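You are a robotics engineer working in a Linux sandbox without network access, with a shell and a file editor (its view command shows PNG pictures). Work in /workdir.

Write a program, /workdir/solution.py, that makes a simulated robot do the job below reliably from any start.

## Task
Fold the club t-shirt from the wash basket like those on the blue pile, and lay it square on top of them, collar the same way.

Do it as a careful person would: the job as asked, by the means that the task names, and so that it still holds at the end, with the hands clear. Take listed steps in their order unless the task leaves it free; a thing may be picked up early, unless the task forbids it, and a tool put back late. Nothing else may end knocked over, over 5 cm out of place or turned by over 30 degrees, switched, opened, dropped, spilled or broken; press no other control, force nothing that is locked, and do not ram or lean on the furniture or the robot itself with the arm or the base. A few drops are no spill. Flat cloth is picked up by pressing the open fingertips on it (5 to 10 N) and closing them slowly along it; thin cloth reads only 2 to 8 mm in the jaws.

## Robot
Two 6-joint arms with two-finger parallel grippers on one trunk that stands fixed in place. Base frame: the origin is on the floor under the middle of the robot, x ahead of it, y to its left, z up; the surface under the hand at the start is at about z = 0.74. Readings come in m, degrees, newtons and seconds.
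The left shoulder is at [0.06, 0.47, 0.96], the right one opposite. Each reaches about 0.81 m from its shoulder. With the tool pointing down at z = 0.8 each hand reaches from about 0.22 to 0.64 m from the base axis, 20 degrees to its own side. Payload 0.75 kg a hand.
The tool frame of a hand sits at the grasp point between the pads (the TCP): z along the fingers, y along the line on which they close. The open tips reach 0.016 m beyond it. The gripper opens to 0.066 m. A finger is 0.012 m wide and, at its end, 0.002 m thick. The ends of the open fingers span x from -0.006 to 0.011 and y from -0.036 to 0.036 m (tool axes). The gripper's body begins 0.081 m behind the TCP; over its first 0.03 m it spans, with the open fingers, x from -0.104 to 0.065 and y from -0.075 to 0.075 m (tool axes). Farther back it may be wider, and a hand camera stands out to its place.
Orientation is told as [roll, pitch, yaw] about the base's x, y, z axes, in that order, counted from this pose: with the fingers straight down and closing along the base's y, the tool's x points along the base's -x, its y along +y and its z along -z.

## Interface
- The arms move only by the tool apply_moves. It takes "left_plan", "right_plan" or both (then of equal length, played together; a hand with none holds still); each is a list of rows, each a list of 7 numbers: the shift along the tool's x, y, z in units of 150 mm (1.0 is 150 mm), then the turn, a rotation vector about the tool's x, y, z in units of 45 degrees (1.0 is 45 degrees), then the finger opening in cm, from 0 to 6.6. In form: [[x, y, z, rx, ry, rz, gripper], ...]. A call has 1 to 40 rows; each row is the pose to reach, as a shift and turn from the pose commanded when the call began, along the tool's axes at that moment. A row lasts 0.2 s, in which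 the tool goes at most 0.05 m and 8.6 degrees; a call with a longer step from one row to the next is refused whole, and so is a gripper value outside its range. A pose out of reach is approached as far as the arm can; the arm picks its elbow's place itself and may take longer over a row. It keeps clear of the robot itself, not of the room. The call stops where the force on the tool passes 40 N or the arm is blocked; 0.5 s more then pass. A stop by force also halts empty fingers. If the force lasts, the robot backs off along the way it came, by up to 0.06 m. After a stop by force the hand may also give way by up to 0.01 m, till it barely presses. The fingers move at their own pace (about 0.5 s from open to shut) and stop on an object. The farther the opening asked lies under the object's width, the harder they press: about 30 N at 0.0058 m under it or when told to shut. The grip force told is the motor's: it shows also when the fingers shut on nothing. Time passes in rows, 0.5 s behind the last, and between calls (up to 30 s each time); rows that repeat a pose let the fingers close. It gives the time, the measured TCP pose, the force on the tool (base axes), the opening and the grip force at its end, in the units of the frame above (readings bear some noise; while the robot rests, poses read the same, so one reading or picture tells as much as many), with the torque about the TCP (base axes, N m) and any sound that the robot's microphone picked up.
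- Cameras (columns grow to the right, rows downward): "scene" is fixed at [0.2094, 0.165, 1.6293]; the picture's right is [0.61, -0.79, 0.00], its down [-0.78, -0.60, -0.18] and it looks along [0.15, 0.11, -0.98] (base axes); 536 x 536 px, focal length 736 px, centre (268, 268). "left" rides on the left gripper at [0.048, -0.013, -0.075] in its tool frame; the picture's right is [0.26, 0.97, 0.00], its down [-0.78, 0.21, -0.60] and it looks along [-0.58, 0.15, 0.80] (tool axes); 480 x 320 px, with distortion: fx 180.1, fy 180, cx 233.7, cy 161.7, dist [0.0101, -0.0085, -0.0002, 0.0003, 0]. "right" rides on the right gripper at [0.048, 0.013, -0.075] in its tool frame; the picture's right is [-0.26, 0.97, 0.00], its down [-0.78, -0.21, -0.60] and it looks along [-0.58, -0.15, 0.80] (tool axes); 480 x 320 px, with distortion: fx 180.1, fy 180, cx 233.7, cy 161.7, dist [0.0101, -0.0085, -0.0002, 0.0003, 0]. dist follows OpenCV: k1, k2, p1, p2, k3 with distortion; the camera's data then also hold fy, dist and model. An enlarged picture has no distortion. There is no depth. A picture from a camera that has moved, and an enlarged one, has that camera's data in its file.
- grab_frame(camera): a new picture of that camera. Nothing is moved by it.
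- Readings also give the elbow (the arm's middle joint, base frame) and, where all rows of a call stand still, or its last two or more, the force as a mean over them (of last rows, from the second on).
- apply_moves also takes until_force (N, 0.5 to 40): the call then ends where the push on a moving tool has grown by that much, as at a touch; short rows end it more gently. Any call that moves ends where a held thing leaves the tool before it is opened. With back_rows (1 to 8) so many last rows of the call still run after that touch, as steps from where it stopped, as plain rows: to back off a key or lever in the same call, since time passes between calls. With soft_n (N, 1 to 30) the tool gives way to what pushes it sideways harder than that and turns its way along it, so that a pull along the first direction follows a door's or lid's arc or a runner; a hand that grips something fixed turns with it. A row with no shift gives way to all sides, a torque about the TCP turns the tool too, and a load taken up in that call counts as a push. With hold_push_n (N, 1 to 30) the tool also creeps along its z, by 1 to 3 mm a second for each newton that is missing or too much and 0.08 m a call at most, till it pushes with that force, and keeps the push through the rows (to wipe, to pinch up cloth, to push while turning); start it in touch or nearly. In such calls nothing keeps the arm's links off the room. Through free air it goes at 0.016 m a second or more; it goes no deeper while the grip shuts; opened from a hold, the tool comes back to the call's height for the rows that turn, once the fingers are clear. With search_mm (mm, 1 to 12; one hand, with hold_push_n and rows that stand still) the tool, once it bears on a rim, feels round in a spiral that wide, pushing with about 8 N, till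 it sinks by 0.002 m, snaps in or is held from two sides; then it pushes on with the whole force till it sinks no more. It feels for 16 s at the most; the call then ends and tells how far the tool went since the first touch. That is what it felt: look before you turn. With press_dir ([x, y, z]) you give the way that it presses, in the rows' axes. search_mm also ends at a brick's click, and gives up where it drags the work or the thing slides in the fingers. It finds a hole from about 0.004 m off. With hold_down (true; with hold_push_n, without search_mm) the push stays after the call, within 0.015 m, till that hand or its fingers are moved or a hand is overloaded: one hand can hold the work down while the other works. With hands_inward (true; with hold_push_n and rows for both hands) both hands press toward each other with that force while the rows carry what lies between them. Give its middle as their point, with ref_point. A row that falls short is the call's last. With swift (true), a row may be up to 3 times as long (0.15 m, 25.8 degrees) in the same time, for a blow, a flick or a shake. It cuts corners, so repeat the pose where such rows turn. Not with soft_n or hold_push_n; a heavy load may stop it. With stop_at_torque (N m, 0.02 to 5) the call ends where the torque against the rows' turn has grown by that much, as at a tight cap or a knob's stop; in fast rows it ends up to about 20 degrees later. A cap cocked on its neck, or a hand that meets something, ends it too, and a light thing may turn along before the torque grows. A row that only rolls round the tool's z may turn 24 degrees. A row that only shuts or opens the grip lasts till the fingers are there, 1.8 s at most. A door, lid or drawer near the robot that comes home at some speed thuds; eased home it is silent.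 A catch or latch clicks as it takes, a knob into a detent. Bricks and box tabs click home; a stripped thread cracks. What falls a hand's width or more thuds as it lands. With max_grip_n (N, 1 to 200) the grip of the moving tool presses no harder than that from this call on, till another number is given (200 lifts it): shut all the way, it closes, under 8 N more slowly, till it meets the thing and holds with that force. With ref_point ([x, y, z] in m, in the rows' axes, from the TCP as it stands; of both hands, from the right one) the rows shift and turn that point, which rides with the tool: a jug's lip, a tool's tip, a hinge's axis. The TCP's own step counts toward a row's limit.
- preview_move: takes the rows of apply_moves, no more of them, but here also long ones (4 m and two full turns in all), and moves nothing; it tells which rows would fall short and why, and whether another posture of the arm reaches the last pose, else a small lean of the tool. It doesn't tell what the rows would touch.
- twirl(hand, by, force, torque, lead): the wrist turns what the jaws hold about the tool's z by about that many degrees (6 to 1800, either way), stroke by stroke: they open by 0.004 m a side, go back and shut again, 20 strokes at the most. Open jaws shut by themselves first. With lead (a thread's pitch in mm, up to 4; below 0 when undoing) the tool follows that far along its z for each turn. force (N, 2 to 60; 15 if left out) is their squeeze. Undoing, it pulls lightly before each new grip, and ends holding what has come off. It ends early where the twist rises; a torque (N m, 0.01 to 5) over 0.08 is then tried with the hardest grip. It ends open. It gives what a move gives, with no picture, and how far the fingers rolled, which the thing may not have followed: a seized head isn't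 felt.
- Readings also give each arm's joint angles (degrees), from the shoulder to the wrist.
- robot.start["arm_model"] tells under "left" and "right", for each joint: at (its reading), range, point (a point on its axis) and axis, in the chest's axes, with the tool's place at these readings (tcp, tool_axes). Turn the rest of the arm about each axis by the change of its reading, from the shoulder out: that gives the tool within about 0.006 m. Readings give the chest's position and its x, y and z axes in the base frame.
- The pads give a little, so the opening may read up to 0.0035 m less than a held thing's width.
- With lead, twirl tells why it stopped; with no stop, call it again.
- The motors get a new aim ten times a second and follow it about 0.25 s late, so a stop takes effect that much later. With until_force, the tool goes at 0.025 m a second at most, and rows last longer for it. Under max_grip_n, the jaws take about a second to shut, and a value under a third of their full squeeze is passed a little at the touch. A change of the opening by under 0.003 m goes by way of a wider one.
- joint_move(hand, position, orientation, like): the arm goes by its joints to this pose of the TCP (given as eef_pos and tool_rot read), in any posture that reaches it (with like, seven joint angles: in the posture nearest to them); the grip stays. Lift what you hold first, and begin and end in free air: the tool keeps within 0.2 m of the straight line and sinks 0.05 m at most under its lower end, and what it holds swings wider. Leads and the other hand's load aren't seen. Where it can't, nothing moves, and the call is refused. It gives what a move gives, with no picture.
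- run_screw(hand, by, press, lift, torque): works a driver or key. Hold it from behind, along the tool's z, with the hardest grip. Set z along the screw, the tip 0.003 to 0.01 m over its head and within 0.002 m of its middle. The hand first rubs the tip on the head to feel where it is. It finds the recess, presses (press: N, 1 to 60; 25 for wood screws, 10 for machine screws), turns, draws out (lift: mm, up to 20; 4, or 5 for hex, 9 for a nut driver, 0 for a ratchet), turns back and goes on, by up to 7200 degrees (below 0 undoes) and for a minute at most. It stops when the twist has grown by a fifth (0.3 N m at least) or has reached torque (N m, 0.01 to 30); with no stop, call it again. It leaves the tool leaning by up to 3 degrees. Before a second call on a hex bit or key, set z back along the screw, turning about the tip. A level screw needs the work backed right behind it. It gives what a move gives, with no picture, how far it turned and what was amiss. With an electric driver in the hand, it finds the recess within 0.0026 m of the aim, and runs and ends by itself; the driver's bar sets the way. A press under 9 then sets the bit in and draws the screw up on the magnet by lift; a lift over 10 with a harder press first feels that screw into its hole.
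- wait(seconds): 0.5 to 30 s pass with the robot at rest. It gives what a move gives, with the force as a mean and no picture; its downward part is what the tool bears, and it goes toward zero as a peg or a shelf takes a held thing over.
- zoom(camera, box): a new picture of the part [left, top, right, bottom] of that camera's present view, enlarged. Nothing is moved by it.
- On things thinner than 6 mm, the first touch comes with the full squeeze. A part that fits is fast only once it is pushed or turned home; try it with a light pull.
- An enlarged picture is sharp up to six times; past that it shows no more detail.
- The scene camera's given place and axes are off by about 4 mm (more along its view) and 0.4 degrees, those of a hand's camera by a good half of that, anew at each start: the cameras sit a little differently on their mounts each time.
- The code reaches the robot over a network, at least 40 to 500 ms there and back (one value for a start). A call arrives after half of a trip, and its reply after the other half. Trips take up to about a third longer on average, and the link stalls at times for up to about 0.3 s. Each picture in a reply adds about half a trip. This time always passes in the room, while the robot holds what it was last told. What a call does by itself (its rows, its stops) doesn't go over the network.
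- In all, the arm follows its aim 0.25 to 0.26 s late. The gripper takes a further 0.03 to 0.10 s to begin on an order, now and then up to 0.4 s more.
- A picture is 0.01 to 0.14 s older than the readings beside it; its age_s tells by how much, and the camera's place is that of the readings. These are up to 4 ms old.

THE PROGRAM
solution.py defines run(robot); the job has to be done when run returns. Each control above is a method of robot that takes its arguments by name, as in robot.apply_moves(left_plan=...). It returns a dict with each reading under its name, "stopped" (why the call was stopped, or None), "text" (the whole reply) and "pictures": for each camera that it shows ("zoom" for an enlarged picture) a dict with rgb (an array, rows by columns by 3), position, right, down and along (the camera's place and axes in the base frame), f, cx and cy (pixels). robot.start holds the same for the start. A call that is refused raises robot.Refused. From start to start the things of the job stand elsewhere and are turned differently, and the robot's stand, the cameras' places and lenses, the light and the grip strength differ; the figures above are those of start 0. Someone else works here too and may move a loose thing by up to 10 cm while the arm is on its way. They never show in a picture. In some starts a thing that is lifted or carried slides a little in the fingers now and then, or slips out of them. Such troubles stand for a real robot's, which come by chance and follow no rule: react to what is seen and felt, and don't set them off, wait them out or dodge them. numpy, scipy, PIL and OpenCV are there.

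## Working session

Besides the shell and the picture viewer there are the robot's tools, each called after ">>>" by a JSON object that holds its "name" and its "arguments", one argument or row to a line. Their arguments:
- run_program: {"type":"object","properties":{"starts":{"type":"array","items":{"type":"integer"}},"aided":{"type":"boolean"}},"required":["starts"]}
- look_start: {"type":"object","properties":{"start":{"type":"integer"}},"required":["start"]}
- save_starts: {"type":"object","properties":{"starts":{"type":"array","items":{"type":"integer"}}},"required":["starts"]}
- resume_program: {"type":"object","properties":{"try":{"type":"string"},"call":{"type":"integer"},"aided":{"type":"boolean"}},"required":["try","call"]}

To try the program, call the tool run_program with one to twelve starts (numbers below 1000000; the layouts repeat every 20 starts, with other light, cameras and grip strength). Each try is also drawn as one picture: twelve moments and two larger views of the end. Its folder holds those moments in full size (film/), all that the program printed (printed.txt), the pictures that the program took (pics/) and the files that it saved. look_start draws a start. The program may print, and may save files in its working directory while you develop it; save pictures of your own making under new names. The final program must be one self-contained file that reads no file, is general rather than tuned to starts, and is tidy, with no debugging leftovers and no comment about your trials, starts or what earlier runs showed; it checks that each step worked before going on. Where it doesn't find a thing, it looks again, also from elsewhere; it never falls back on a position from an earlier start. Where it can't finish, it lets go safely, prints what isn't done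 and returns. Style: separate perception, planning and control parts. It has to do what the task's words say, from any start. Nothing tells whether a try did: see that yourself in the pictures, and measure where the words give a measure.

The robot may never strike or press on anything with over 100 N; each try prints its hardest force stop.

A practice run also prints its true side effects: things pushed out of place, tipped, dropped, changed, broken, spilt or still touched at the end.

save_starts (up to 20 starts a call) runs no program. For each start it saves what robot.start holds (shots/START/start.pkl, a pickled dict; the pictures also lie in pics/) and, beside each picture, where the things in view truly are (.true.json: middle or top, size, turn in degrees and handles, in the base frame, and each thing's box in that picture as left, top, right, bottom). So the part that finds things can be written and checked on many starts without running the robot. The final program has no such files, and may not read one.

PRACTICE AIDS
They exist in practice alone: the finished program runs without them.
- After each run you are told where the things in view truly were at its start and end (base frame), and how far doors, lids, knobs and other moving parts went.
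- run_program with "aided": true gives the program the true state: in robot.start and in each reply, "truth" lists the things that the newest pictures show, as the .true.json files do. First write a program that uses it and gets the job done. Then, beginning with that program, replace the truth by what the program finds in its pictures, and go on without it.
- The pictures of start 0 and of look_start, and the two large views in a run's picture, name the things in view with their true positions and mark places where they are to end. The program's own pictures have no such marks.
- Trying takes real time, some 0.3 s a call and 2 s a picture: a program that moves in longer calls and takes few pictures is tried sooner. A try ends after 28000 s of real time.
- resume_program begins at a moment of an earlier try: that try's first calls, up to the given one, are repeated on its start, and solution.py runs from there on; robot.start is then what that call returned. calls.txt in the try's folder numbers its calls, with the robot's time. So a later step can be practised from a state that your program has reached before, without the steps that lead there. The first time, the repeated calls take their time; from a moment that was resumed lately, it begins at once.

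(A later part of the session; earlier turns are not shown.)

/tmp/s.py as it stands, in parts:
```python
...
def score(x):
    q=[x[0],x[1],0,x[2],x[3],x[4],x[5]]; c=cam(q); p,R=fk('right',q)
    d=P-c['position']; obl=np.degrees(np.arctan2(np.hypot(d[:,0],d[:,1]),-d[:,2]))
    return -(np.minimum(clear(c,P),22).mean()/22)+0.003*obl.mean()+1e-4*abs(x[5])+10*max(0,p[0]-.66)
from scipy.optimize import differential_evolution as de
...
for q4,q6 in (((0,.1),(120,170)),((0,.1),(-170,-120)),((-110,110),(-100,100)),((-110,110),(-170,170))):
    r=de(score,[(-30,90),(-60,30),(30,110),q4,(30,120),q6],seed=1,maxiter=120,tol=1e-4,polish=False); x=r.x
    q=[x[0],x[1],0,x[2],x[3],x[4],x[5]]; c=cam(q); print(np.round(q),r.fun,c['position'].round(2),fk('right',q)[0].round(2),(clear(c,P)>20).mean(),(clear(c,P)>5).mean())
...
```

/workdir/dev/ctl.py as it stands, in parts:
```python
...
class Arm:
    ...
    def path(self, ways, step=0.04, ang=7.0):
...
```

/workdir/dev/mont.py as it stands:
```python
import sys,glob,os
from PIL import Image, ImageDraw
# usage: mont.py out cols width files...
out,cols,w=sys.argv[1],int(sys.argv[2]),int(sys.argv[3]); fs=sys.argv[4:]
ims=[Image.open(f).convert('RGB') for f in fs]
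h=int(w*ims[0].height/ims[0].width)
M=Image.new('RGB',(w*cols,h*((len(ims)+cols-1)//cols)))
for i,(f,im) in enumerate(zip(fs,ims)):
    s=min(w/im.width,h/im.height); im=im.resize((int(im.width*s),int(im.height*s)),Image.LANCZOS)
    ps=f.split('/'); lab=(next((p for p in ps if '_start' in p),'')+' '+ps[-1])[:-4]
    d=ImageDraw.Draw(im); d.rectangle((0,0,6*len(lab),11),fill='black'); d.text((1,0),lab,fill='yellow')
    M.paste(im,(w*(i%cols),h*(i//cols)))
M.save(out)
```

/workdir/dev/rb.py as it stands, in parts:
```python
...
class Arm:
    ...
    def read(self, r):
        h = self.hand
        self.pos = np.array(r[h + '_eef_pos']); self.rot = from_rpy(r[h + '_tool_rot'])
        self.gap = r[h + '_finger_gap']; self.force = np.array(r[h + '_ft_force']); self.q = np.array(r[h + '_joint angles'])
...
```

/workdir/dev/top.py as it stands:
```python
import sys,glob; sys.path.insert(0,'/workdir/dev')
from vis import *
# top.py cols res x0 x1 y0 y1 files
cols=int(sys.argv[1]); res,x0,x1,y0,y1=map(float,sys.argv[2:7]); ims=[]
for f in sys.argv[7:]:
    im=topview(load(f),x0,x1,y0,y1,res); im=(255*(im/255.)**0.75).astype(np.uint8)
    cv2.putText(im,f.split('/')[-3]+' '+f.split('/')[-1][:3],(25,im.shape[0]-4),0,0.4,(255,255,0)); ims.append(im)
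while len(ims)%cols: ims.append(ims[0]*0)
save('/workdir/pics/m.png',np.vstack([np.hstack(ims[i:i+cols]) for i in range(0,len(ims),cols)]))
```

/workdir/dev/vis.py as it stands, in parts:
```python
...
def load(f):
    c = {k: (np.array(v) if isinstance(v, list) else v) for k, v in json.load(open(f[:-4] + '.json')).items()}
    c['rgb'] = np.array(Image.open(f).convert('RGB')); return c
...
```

View /workdir/pics/m.png

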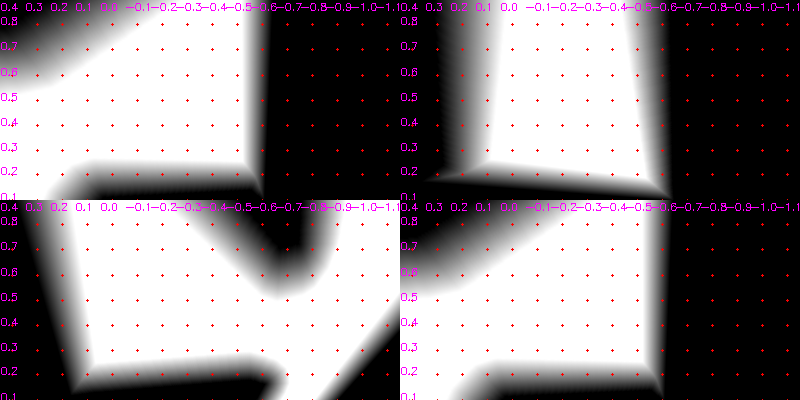

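```bash
cd /workdir && sed -i 's/+0.003\*obl.mean()/+0.012*obl.mean()/' /tmp/s.py && sed -i 's/maxiter=120/maxiter=200,popsize=25/' /tmp/s.py && python3 /tmp/s.py
```

```text
[ 64. -15.   0.  30.   0. 101. 150.] -0.6125748131044089 [ 0.13 -0.3   1.55] [ 0.16 -0.26  1.47] 0.9037037037037037 0.9851851851851852
[   4.  -14.    0.   30.    0.   92. -170.] -0.6201259184286023 [ 0.26 -0.48  1.56] [ 0.32 -0.45  1.49] 0.8407407407407408 0.9888888888888889
[-10.  -5.   0.  40.  43. 117. 100.] -0.5674647003119804 [ 0.31 -0.4   1.44] [ 0.34 -0.4   1.36] 0.8185185185185185 0.9148148148148149
[-12.  -5.   0.  30.  82. 116. 123.] -0.6411038973862146 [ 0.22 -0.37  1.52] [ 0.24 -0.33  1.45] 0.8814814814814815 1.0
```

View /workdir/pics/m.png

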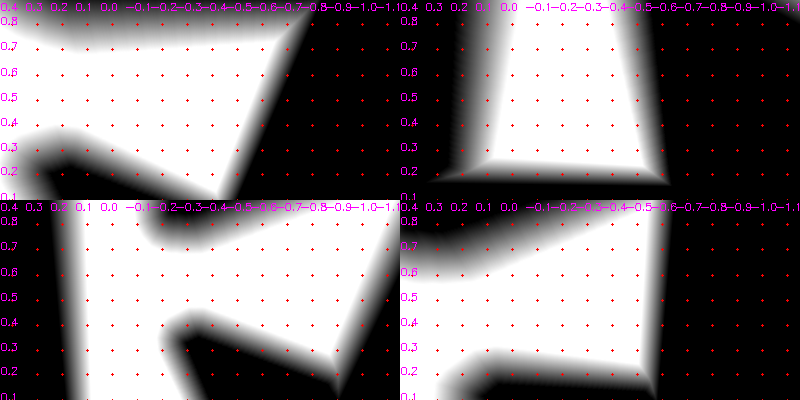

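```bash
cd /workdir && ls runs/018_start12/pics/*.png; tail -3 runs/018_start12/log.txt | cut -c1-250; python3 dev/top.py 2 0.001 0.2 0.8 -0.52 0.12 $(ls runs/018_start12/pics/*.png | tail -2)
```

```text
runs/018_start12/pics/075_zoom.png
runs/018_start12/pics/076_scene.png
runs/018_start12/pics/077_zoom.png
runs/018_start12/pics/083_zoom.png
runs/018_start12/pics/085_left.png
runs/018_start12/pics/090_right.png
runs/018_start12/pics/091_zoom.png
runs/018_start12/pics/092_scene.png
161.5 r [ 0.261 -0.356  1.329] e[ 1 -3 -1] F[ 0 -1  2] tilt 27 gap 0.0 t2 
 corners [[0.259, -0.055, 0.742], [0.56, 0.048, 0.745], [0.535, -0.282, 0.741], [0.301, -0.397, 0.747]] neck [0.56, -0.396, 0.742] open 0.86 top 0.76
STATE {'left': ([0.33, 0.42, 1.04], [0.0, 0.0, 0.0], 5.0), 'right': ([0.26123, -0.35648, 1.32855], [6.047, 26.364, -137.155], 0.0)}
```

View /workdir/pics/m.png

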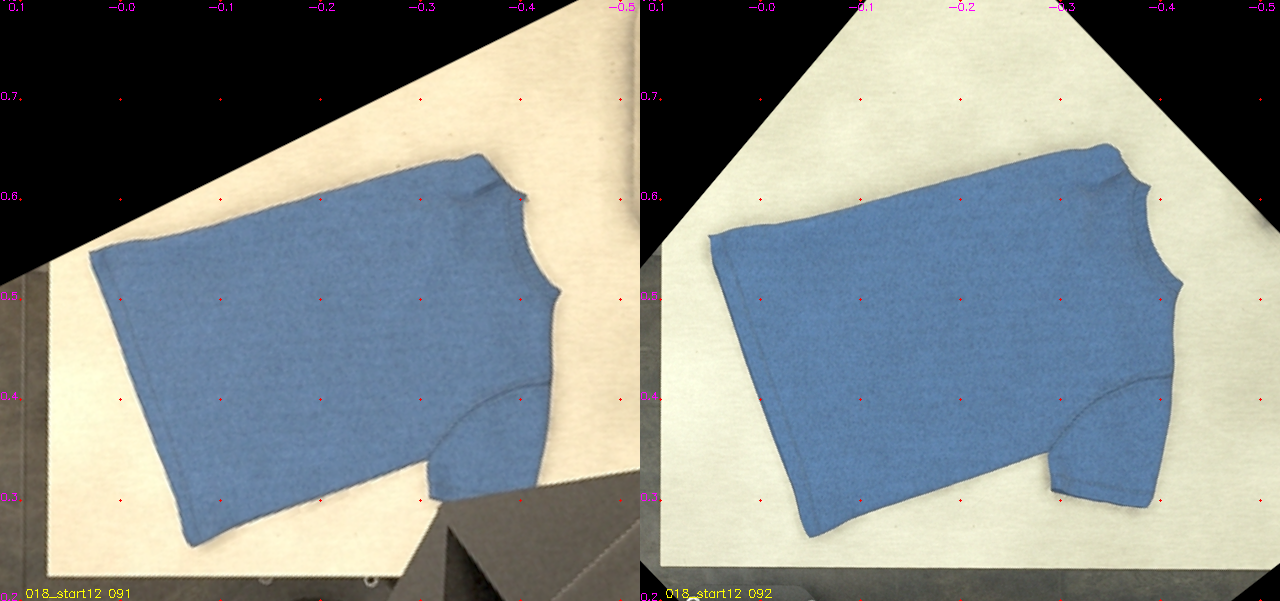

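```bash
cd /workdir && python3 - <<'E'
import json,glob
for d in sorted(glob.glob('runs/04[56]_*')):
    T={}
    for l in open(d+'/log.txt'):
        if l.startswith('TRUTH'):
            for t in json.loads(l[6:]) or []: T[t['name']]=t
    print(d[-3:],{k[:14]:(v.get('centre'),v.get('yaw')) for k,v in T.items() if 'club t' not in k})
print(T)
print(open('shots/0/pics/000_scene.true.json').read()[:1500])
E
cat runs/045_start100/printed.txt | head -20
```

```text
100 {'wash basket': ([0.419, 0.222, 0.77], -99.0), 'folded blue t-': ([0.433, -0.588, 0.771], -89.0)}
101 {'wash basket': ([0.437, 0.152, 0.77], -115.0)}
102 {}
103 {}
104 {}
105 {}
106 {}
107 {}
108 {}
109 {}
110 {}
111 {}
112 {}
113 {}
114 {}
115 {}
116 {}
117 {}
118 {}
119 {}
{'blue club t-shirt': {'name': 'blue club t-shirt', 'centre': [0.467, 0.067, 0.776], 'corners': [[0.384, 0.006, 0.761], [0.538, -0.008, 0.785], [0.501, 0.163, 0.757], [0.387, 0.15, 0.747]], 'top_z': 0.845, 'own_corners': [[0.427, 0.054, 0.746], [0.468, 0.096, 0.745], [0.49, 0.156, 0.745], [0.472, 0.006, 0.745]], 'lies_open': 0.2, 'neck': [0.513, 0.112, 0.769]}}
{"time_s": 0.0, "things": [{"name": "blue club t-shirt", "centre": [0.428, 0.219, 0.776], "corners": [[0.378, 0.129, 0.761], [0.523, 0.181, 0.785], [0.419, 0.321, 0.757], [0.32, 0.261, 0.747]], "top_z": 0.845, "own_corners": [[0.397, 0.19, 0.746], [0.416, 0.246, 0.745], [0.411, 0.309, 0.745], [0.458, 0.166, 0.745]], "lies_open": 0.19, "neck": [0.451, 0.279, 0.769], "box": [254, 160, 425, 313]}, {"name": "wash basket", "centre": [0.419, 0.222, 0.77], "size": [0.25, 0.23, 0.06], "yaw": -99.0, "tilt": 0, "foot_top_z": [0.74, 0.8], "box": [199, 99, 482, 376]}]}
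```

```bash
cd /workdir && python3 dev/mont.py pics/m.png 3 480 runs/034_start12/pics/112_zoom.png $(ls runs/035_start12/pics/*zoom.png | tail -1) $(ls runs/036_start12/pics/*zoom.png | tail -1) $(ls runs/044_start12/pics/*zoom.png | tail -2) runs/032_start12/pics/1*zoom.png
```

```text
(no output)
```

View /workdir/pics/m.png

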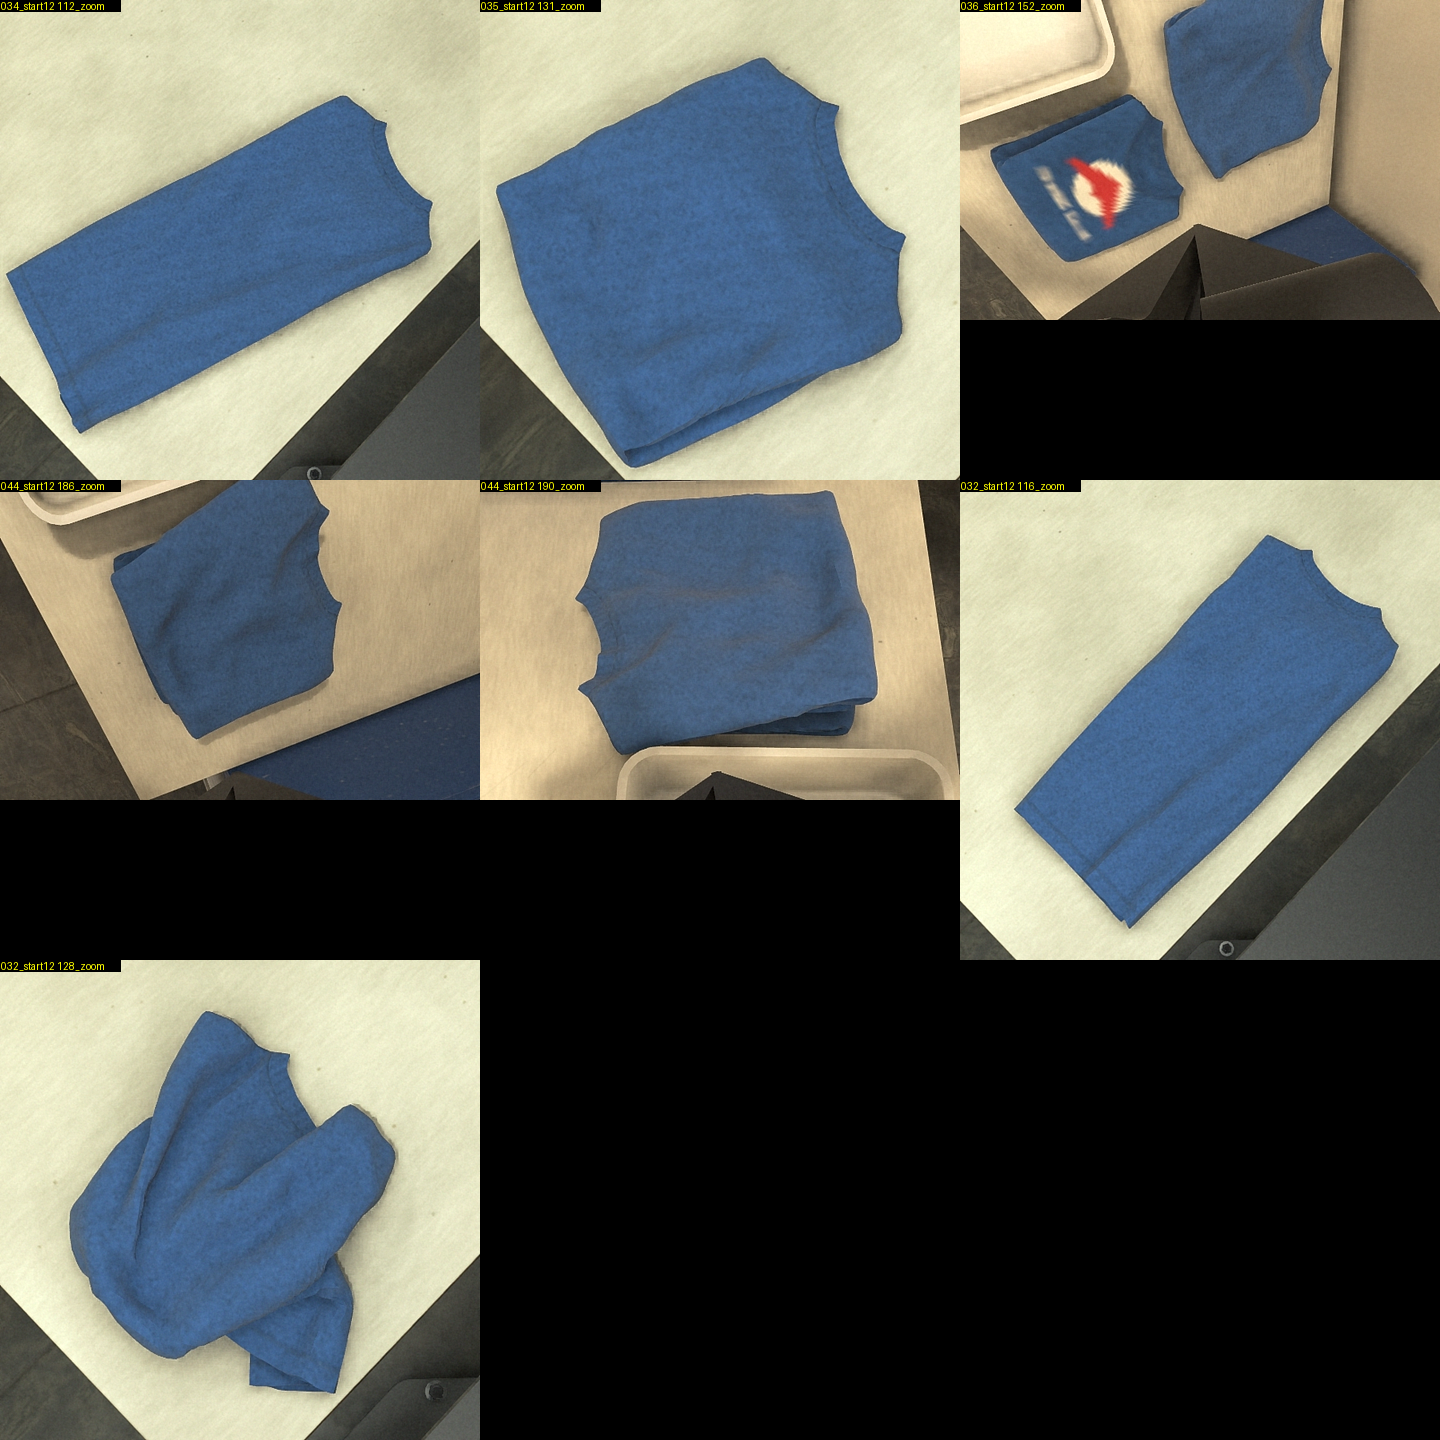

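```bash
cd /workdir
python3 - <<'E'
import sys,glob; sys.path.insert(0,'dev')
from vis import *
np.set_printoptions(precision=2,suppress=True,linewidth=200)
for pat in ('runs/04[56]_*/pics/003_right.png','runs/04[56]_*/pics/000_right.png'):
  for f in sorted(glob.glob(pat))[::2]:
    im=cv2.GaussianBlur(load(f)['rgb'].astype(np.float32),(0,0),1); R,G,B=im.transpose(2,0,1)
    b=(B-R)/(B+R+40); L=im.mean(2); top=L>np.percentile(L,88); w=im[top].mean(0)
    n=im*(w.mean()/w); b2=(n[...,2]-n[...,0])/(n[...,2]+n[...,0]+40)
    core=cv2.erode((b>0.13).astype(np.uint8),np.ones((5,5)))>0; far=cv2.dilate((b>0.1).astype(np.uint8),np.ones((13,13)))==0
    if core.sum(): print(f[9:17],w.round(),'cloth',np.percentile(b[core],[2,50]),np.percentile(b2[core],[2,50]),'other',np.percentile(b[far],[99.5]),np.percentile(b2[far],[99.5]),'bright',np.percentile(b2[far&(L>100)],[1,99.5]))
E
```

```text
start100 [233. 218. 183.] cloth [0.14 0.23] [0.23 0.32] other [-0.06] [0.03] bright [-0.07  0.02]
start102 [210. 198. 174.] cloth [0.19 0.28] [0.25 0.34] other [-0.01] [0.06] bright [-0.05  0.03]
start104 [159. 153. 130.] cloth [0.19 0.24] [0.26 0.31] other [-0.02] [0.05] bright [-0.05  0.02]
start106 [212. 212. 192.] cloth [0.23 0.32] [0.27 0.36] other [0.01] [0.05] bright [-0.05  0.02]
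start108 [194. 183. 153.] cloth [0.15 0.22] [0.23 0.3 ] other [-0.04] [0.05] bright [-0.06  0.02]
start110 [211. 200. 165.] cloth [0.18 0.25] [0.27 0.34] other [-0.01] [0.07] bright [-0.04  0.06]
start112 [186. 173. 141.] cloth [0.18 0.25] [0.27 0.35] other [-0.04] [0.06] bright [-0.04  0.03]
start114 [194. 186. 161.] cloth [0.17 0.27] [0.23 0.33] other [-0.04] [0.03] bright [-0.08  0.02]
start116 [201. 186. 152.] cloth [0.15 0.21] [0.25 0.31] other [-0.04] [0.06] bright [-0.05  0.06]
start118 [222. 204. 173.] cloth [0.19 0.26] [0.28 0.35] other [-0.04] [0.06] bright [-0.05  0.06]
start100 [249. 234. 197.] cloth [0.15 0.23] [0.23 0.33] other [-0.08] [0.02] bright [-0.08  0.03]
start102 [180. 170. 150.] cloth [0.17 0.24] [0.24 0.3 ] other [-0.02] [0.04] bright [-0.06  0.03]
start104 [161. 154. 132.] cloth [0.16 0.24] [0.22 0.31] other [-0.03] [0.04] bright [-0.05  0.03]
start106 [224. 224. 203.] cloth [0.18 0.29] [0.22 0.33] other [0.01] [0.04] bright [-0.05  0.03]
start108 [184. 174. 144.] cloth [0.15 0.22] [0.22 0.3 ] other [-0.06] [0.02] bright [-0.06  0.03]
start110 [204. 193. 160.] cloth [0.15 0.23] [0.23 0.31] other [-0.04] [0.05] bright [-0.05  0.03]
start112 [170. 159. 129.] cloth [0.16 0.23] [0.25 0.33] other [-0.05] [0.03] bright [-0.05  0.04]
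start114 [206. 197. 171.] cloth [0.17 0.24] [0.23 0.31] other [-0.05] [0.02] bright [-0.07  0.03]
start116 [189. 175. 145.] cloth [0.17 0.24] [0.25 0.34] other [-0.05] [0.04] bright [-0.05  0.04]
start118 [212. 196. 165.] cloth [0.17 0.24] [0.26 0.33] other [-0.04] [0.05] bright [-0.05  0.03]
```

```bash
cd /workdir && cut -c1-130 runs/016_start12/log.txt | sed -n 1,78p; grep -h -i "stop\|left the\|force" runs/016_*/log.txt runs/015_*/log.txt | cut -c1-220 | head
```

```text
1.8 l [0.33 0.42 1.04] e[-1 -4 -2] F[ 2 -1  2] tilt 0 gap 50.0 t2 
1.8 r [ 0.33 -0.45  1.04] e[ 3  3 -7] F[1 1 0] tilt 0 gap 50.0 t2 
3.8 r [ 0.313 -0.159  0.892] e[-4 -8 -7] F[-2 -1  0] tilt 0 gap 50.0 t2 
5.2 r [ 0.313 -0.159  0.832] e[ 1 -2 -1] F[1 0 1] tilt 0 gap 50.0 t1 
7.3 r [ 0.311 -0.157  0.783] e[ 0 -3 -2] F[ 1 -1  6] tilt 0 gap 2.6 t10 
13.3 r [ 0.577 -0.628  0.873] e[ -4   3 -24] F[ 0 -1 -1] tilt 0 gap 39.6 t57 
15.2 r [ 0.69 -0.63  0.93] e[ -4  -1 -15] F[-3  1  0] tilt 22 gap 59.7 t3 
16.6 r [ 0.69 -0.63  0.87] e[ -3   1 -10] F[-2  0  0] tilt 18 gap 59.7 t1 
19.8 r [ 0.69 -0.63  0.81] e[ -2   2 -11] F[-1  0  0] tilt 18 gap 6.8 t29 
21.5 r [ 0.69 -0.63  0.99] e[ -2  -3 -32] F[ 0 -1 -1] tilt 26 gap 6.8 t22 
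24.1 r [ 0.449 -0.374  1.12 ] e[  4   1 -13] F[2 0 0] tilt 0 gap 6.6 t27 
28.7 r [ 0.392 -0.049  0.89 ] e[ -2  -8 -23] F[ 1  0 -1] tilt 0 gap 59.8 t39 
32.3 r [ 0.261 -0.356  1.329] e[ 5  2 -7] F[-1 -1 -1] tilt 27 gap 0.0 t5 
 corners [[0.41, -0.322, 0.755], [0.377, -0.266, 0.743], [0.371, -0.187, 0.741], [0.541, -0.27, 0.741]] neck [0.35, -0.137, 0.742]
pick 0 2
35.6 r [ 0.406 -0.3    0.843] e[-1  5  1] F[0 2 0] tilt 0 gap 34.0 t2 
37.1 r [ 0.406 -0.3    0.783] e[0 3 0] F[0 1 1] tilt 0 gap 34.0 t2 
38.5 r [ 0.406 -0.303  0.755] e[1 5 4] F[-1 -1 11] tilt 0 gap 33.8 t7 
44.4 r [ 0.406 -0.303  0.755] e[2 6 4] F[-2  1 12] tilt 0 gap 6.0 t32 
45.8 r [ 0.406 -0.303  0.99 ] e[  -3    0 -177] F[ 0  0 -1] tilt 0 gap 0.0 t8 stopped in row 4 (right hand): the held thing left t
49.2 r [ 0.467 -0.472  1.32 ] e[  3   1 -10] F[ 0  0 -1] tilt 35 gap 0.0 t2 
54.9 r [0.375 0.05  0.89 ] e[ -4  -4 -27] F[ 0  0 -1] tilt 6 gap 59.5 t3 
58.2 r [ 0.261 -0.356  1.329] e[-2  2 -4] F[ 0 -1  2] tilt 27 gap 0.0 t2 
 corners [[0.409, -0.333, 0.752], [0.38, -0.279, 0.742], [0.37, -0.189, 0.741], [0.544, -0.27, 0.741]] neck [0.35, -0.137, 0.742] 
pick 0 2
61.6 r [ 0.405 -0.311  0.843] e[-3  7  3] F[0 0 0] tilt 0 gap 34.0 t2 
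63.0 r [ 0.405 -0.311  0.783] e[0 3 0] F[1 0 1] tilt 0 gap 34.0 t1 
64.4 r [ 0.405 -0.314  0.755] e[2 4 4] F[-3  0 12] tilt 0 gap 34.0 t3 
70.2 r [ 0.405 -0.314  0.755] e[3 7 4] F[ 0  3 13] tilt 0 gap 3.1 t33 
72.1 r [ 0.405 -0.314  0.99 ] e[ -2   1 -18] F[ 0  0 -1] tilt 0 gap 2.4 t11 
74.8 r [ 0.467 -0.472  1.32 ] e[ -2  -1 -10] F[ 0  1 -2] tilt 35 gap 2.4 t10 
80.2 r [0.375 0.05  0.89 ] e[ -2  -7 -30] F[ 0  0 -1] tilt 6 gap 59.8 t19 
83.5 r [ 0.261 -0.356  1.329] e[ 0  3 -1] F[0 1 2] tilt 27 gap 0.0 t2 
 corners [[0.336, -0.023, 0.749], [0.395, -0.17, 0.741], [0.528, -0.428, 0.741], [0.391, -0.334, 0.764]] neck [0.432, -0.424, 0.74
pick 2 0
88.0 l [ 0.34  -0.048  0.843] e[ -7   0 -16] F[-2  4  0] tilt 2 gap 34.0 t2 
88.0 r [ 0.524 -0.403  0.843] e[ 0  2 -5] F[1 0 1] tilt 0 gap 34.0 t2 
89.4 l [ 0.34  -0.048  0.783] e[-6 -3 -7] F[ 0 -1  0] tilt 2 gap 34.0 t1 
89.4 r [ 0.524 -0.403  0.783] e[-2  1 -3] F[0 1 1] tilt 0 gap 34.0 t1 
90.8 l [ 0.346 -0.045  0.762] e[-10  -3  -5] F[-1  1  2] tilt 2 gap 33.8 t6 
90.8 r [ 0.525 -0.405  0.758] e[-3  3  1] F[-3  0  9] tilt 0 gap 34.3 t6 
91.8 l [ 0.346 -0.045  0.759] e[-10  -4  -2] F[-1  2  6] tilt 2 gap 33.8 t5 
93.1 l [ 0.346 -0.045  0.759] e[-7 -3 -2] F[-1  0  6] tilt 2 gap 2.0 t7 
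93.1 r [ 0.525 -0.405  0.758] e[-2  3  1] F[-4 -1  9] tilt 0 gap 2.6 t7 
99.3 l [ 0.28 -0.03  0.77] e[-4 -1 -5] F[1 0 1] tilt 15 gap 2.0 t54 
99.3 r [ 0.37  -0.422  0.77 ] e[ 2  1 -1] F[ 0 -1  1] tilt 15 gap 2.6 t54 
101.6 r [ 0.37  -0.452  0.89 ] e[ -6   3 -11] F[ 1  0 -1] tilt 15 gap 59.8 t13 
105.2 r [ 0.261 -0.356  1.329] e[  3  -4 -10] F[-1 -2 -2] tilt 27 gap 0.0 t26 
 corners [[0.269, -0.012, 0.746], [0.546, -0.171, 0.758], [0.384, -0.465, 0.759], [0.572, -0.053, 0.741]] neck [0.583, -0.307, 0.7
110.0 r [ 0.591 -0.187  0.844] e[-1  0 -5] F[0 0 1] tilt 10 gap 34.0 t21 
111.5 r [ 0.591 -0.187  0.784] e[-2  0 -4] F[0 1 0] tilt 10 gap 34.0 t7 
112.7 r [ 0.592 -0.187  0.76 ] e[-2  0 -2] F[-4 -3  6] tilt 10 gap 34.2 t6 
114.6 r [ 0.592 -0.187  0.76 ] e[-1  1 -3] F[0 1 7] tilt 10 gap 3.4 t9 
span 0.34956164435778814
118.6 l [ 0.397 -0.003  1.22 ] e[ -3  -4 -15] F[-3  3 -4] tilt 44 gap 2.0 t26 
118.6 r [ 0.476 -0.344  1.22 ] e[ -1  -2 -10] F[-2 -1 -2] tilt 17 gap 3.4 t26 
 corners [[0.392, 0.002, 1.183], [0.421, -0.024, 0.937], [0.471, -0.356, 0.85], [0.495, -0.288, 1.095]] neck [0.503, -0.38, 1.098]
STATE {'left': ([0.39692, -0.00301, 1.22], [15.942, -41.394, -81.155], 0.0), 'right': ([0.47556, -0.34361, 1.22], [-10.732, -12.83
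125.8 l [ 0.273 -0.001  0.89 ] e[ -8  -1 -18] F[ 1 -3  0] tilt 15 gap 60.0 t35 
125.8 r [ 0.365 -0.4    0.89 ] e[ -7   2 -10] F[ 0  0 -1] tilt 15 gap 59.8 t35 
128.1 l [0.33 0.42 1.04] e[ -3 -10  -2] F[1 1 0] tilt 0 gap 50.0 t3 
131.7 r [ 0.261 -0.356  1.329] e[-1 -1 -6] F[ 0 -1 -1] tilt 27 gap 0.0 t3 
 corners [[0.26, -0.029, 0.744], [0.527, 0.026, 0.758], [0.612, -0.286, 0.741], [0.457, -0.279, 0.751]] neck [0.468, -0.392, 0.742
STATE {'left': ([0.33, 0.42, 1.04], [0.0, 0.0, 0.0], 5.0), 'right': ([0.26123, -0.35648, 1.32855], [6.047, 26.364, -137.155], 0.0)
45.8 r [ 0.406 -0.303  0.99 ] e[  -3    0 -177] F[ 0  0 -1] tilt 0 gap 0.0 t8 stopped in row 4 (right hand): the held thing left the tool; the commanded pose is now the measured one stopped in row 4 (right hand): the hel
41.6 r [ 0.453 -0.217  0.99 ] e[  -6   -1 -169] F[0 0 0] tilt 0 gap 0.0 t6 stopped in row 4 (right hand): the held thing left the tool; the commanded pose is now the measured one stopped in row 4 (right hand): the held t
69.1 r [ 0.492 -0.37   0.753] e[-9  1  3] F[1 0 1] tilt 0 gap 0.0 t1 stopped in row 1 (right hand): the force on the tool passed its limit at 40 N (the readings are from after the stop); the commanded pose is now the mea
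70.5 r [ 0.483 -0.369  0.94 ] e[ -2  -1 -13] F[-1 -1  0] tilt 2 gap 0.0 t1  stops so far: 1, the hardest at 40 N
73.4 r [ 0.509 -0.433  1.3  ] e[ 6  5 -6] F[0 0 0] tilt 37 gap 0.0 t2  stops so far: 1, the hardest at 40 N
78.4 r [0.38  0.05  0.855] e[  1  -8 -24] F[ 0 -1 -1] tilt 10 gap 40.0 t4  stops so far: 1, the hardest at 40 N
81.7 r [ 0.261 -0.356  1.329] e[-3  1  4] F[0 0 3] tilt 27 gap 0.0 t3  stops so far: 1, the hardest at 40 N
7.4 r [ 0.576 -0.608  0.833] e[-191  406  -10] F[2 1 0] tilt 0 gap 0.0 t24 stopped in row 8 (right hand): the held thing left the tool; the commanded pose is now the measured one stopped in row 8 (right hand): the held t
56.1 r [ 0.49  -0.415  0.745] e[-7 -2 12] F[1 0 1] tilt 0 gap 15.0 t1 stopped in row 1 (right hand): the force on the tool passed its limit at 41 N (the readings are from after the stop); the commanded pose is now the me
57.6 r [ 0.483 -0.417  0.94 ] e[ -4  -1 -11] F[ 1  0 -1] tilt 1 gap 0.0 t1  stops so far: 1, the hardest at 41 N
```

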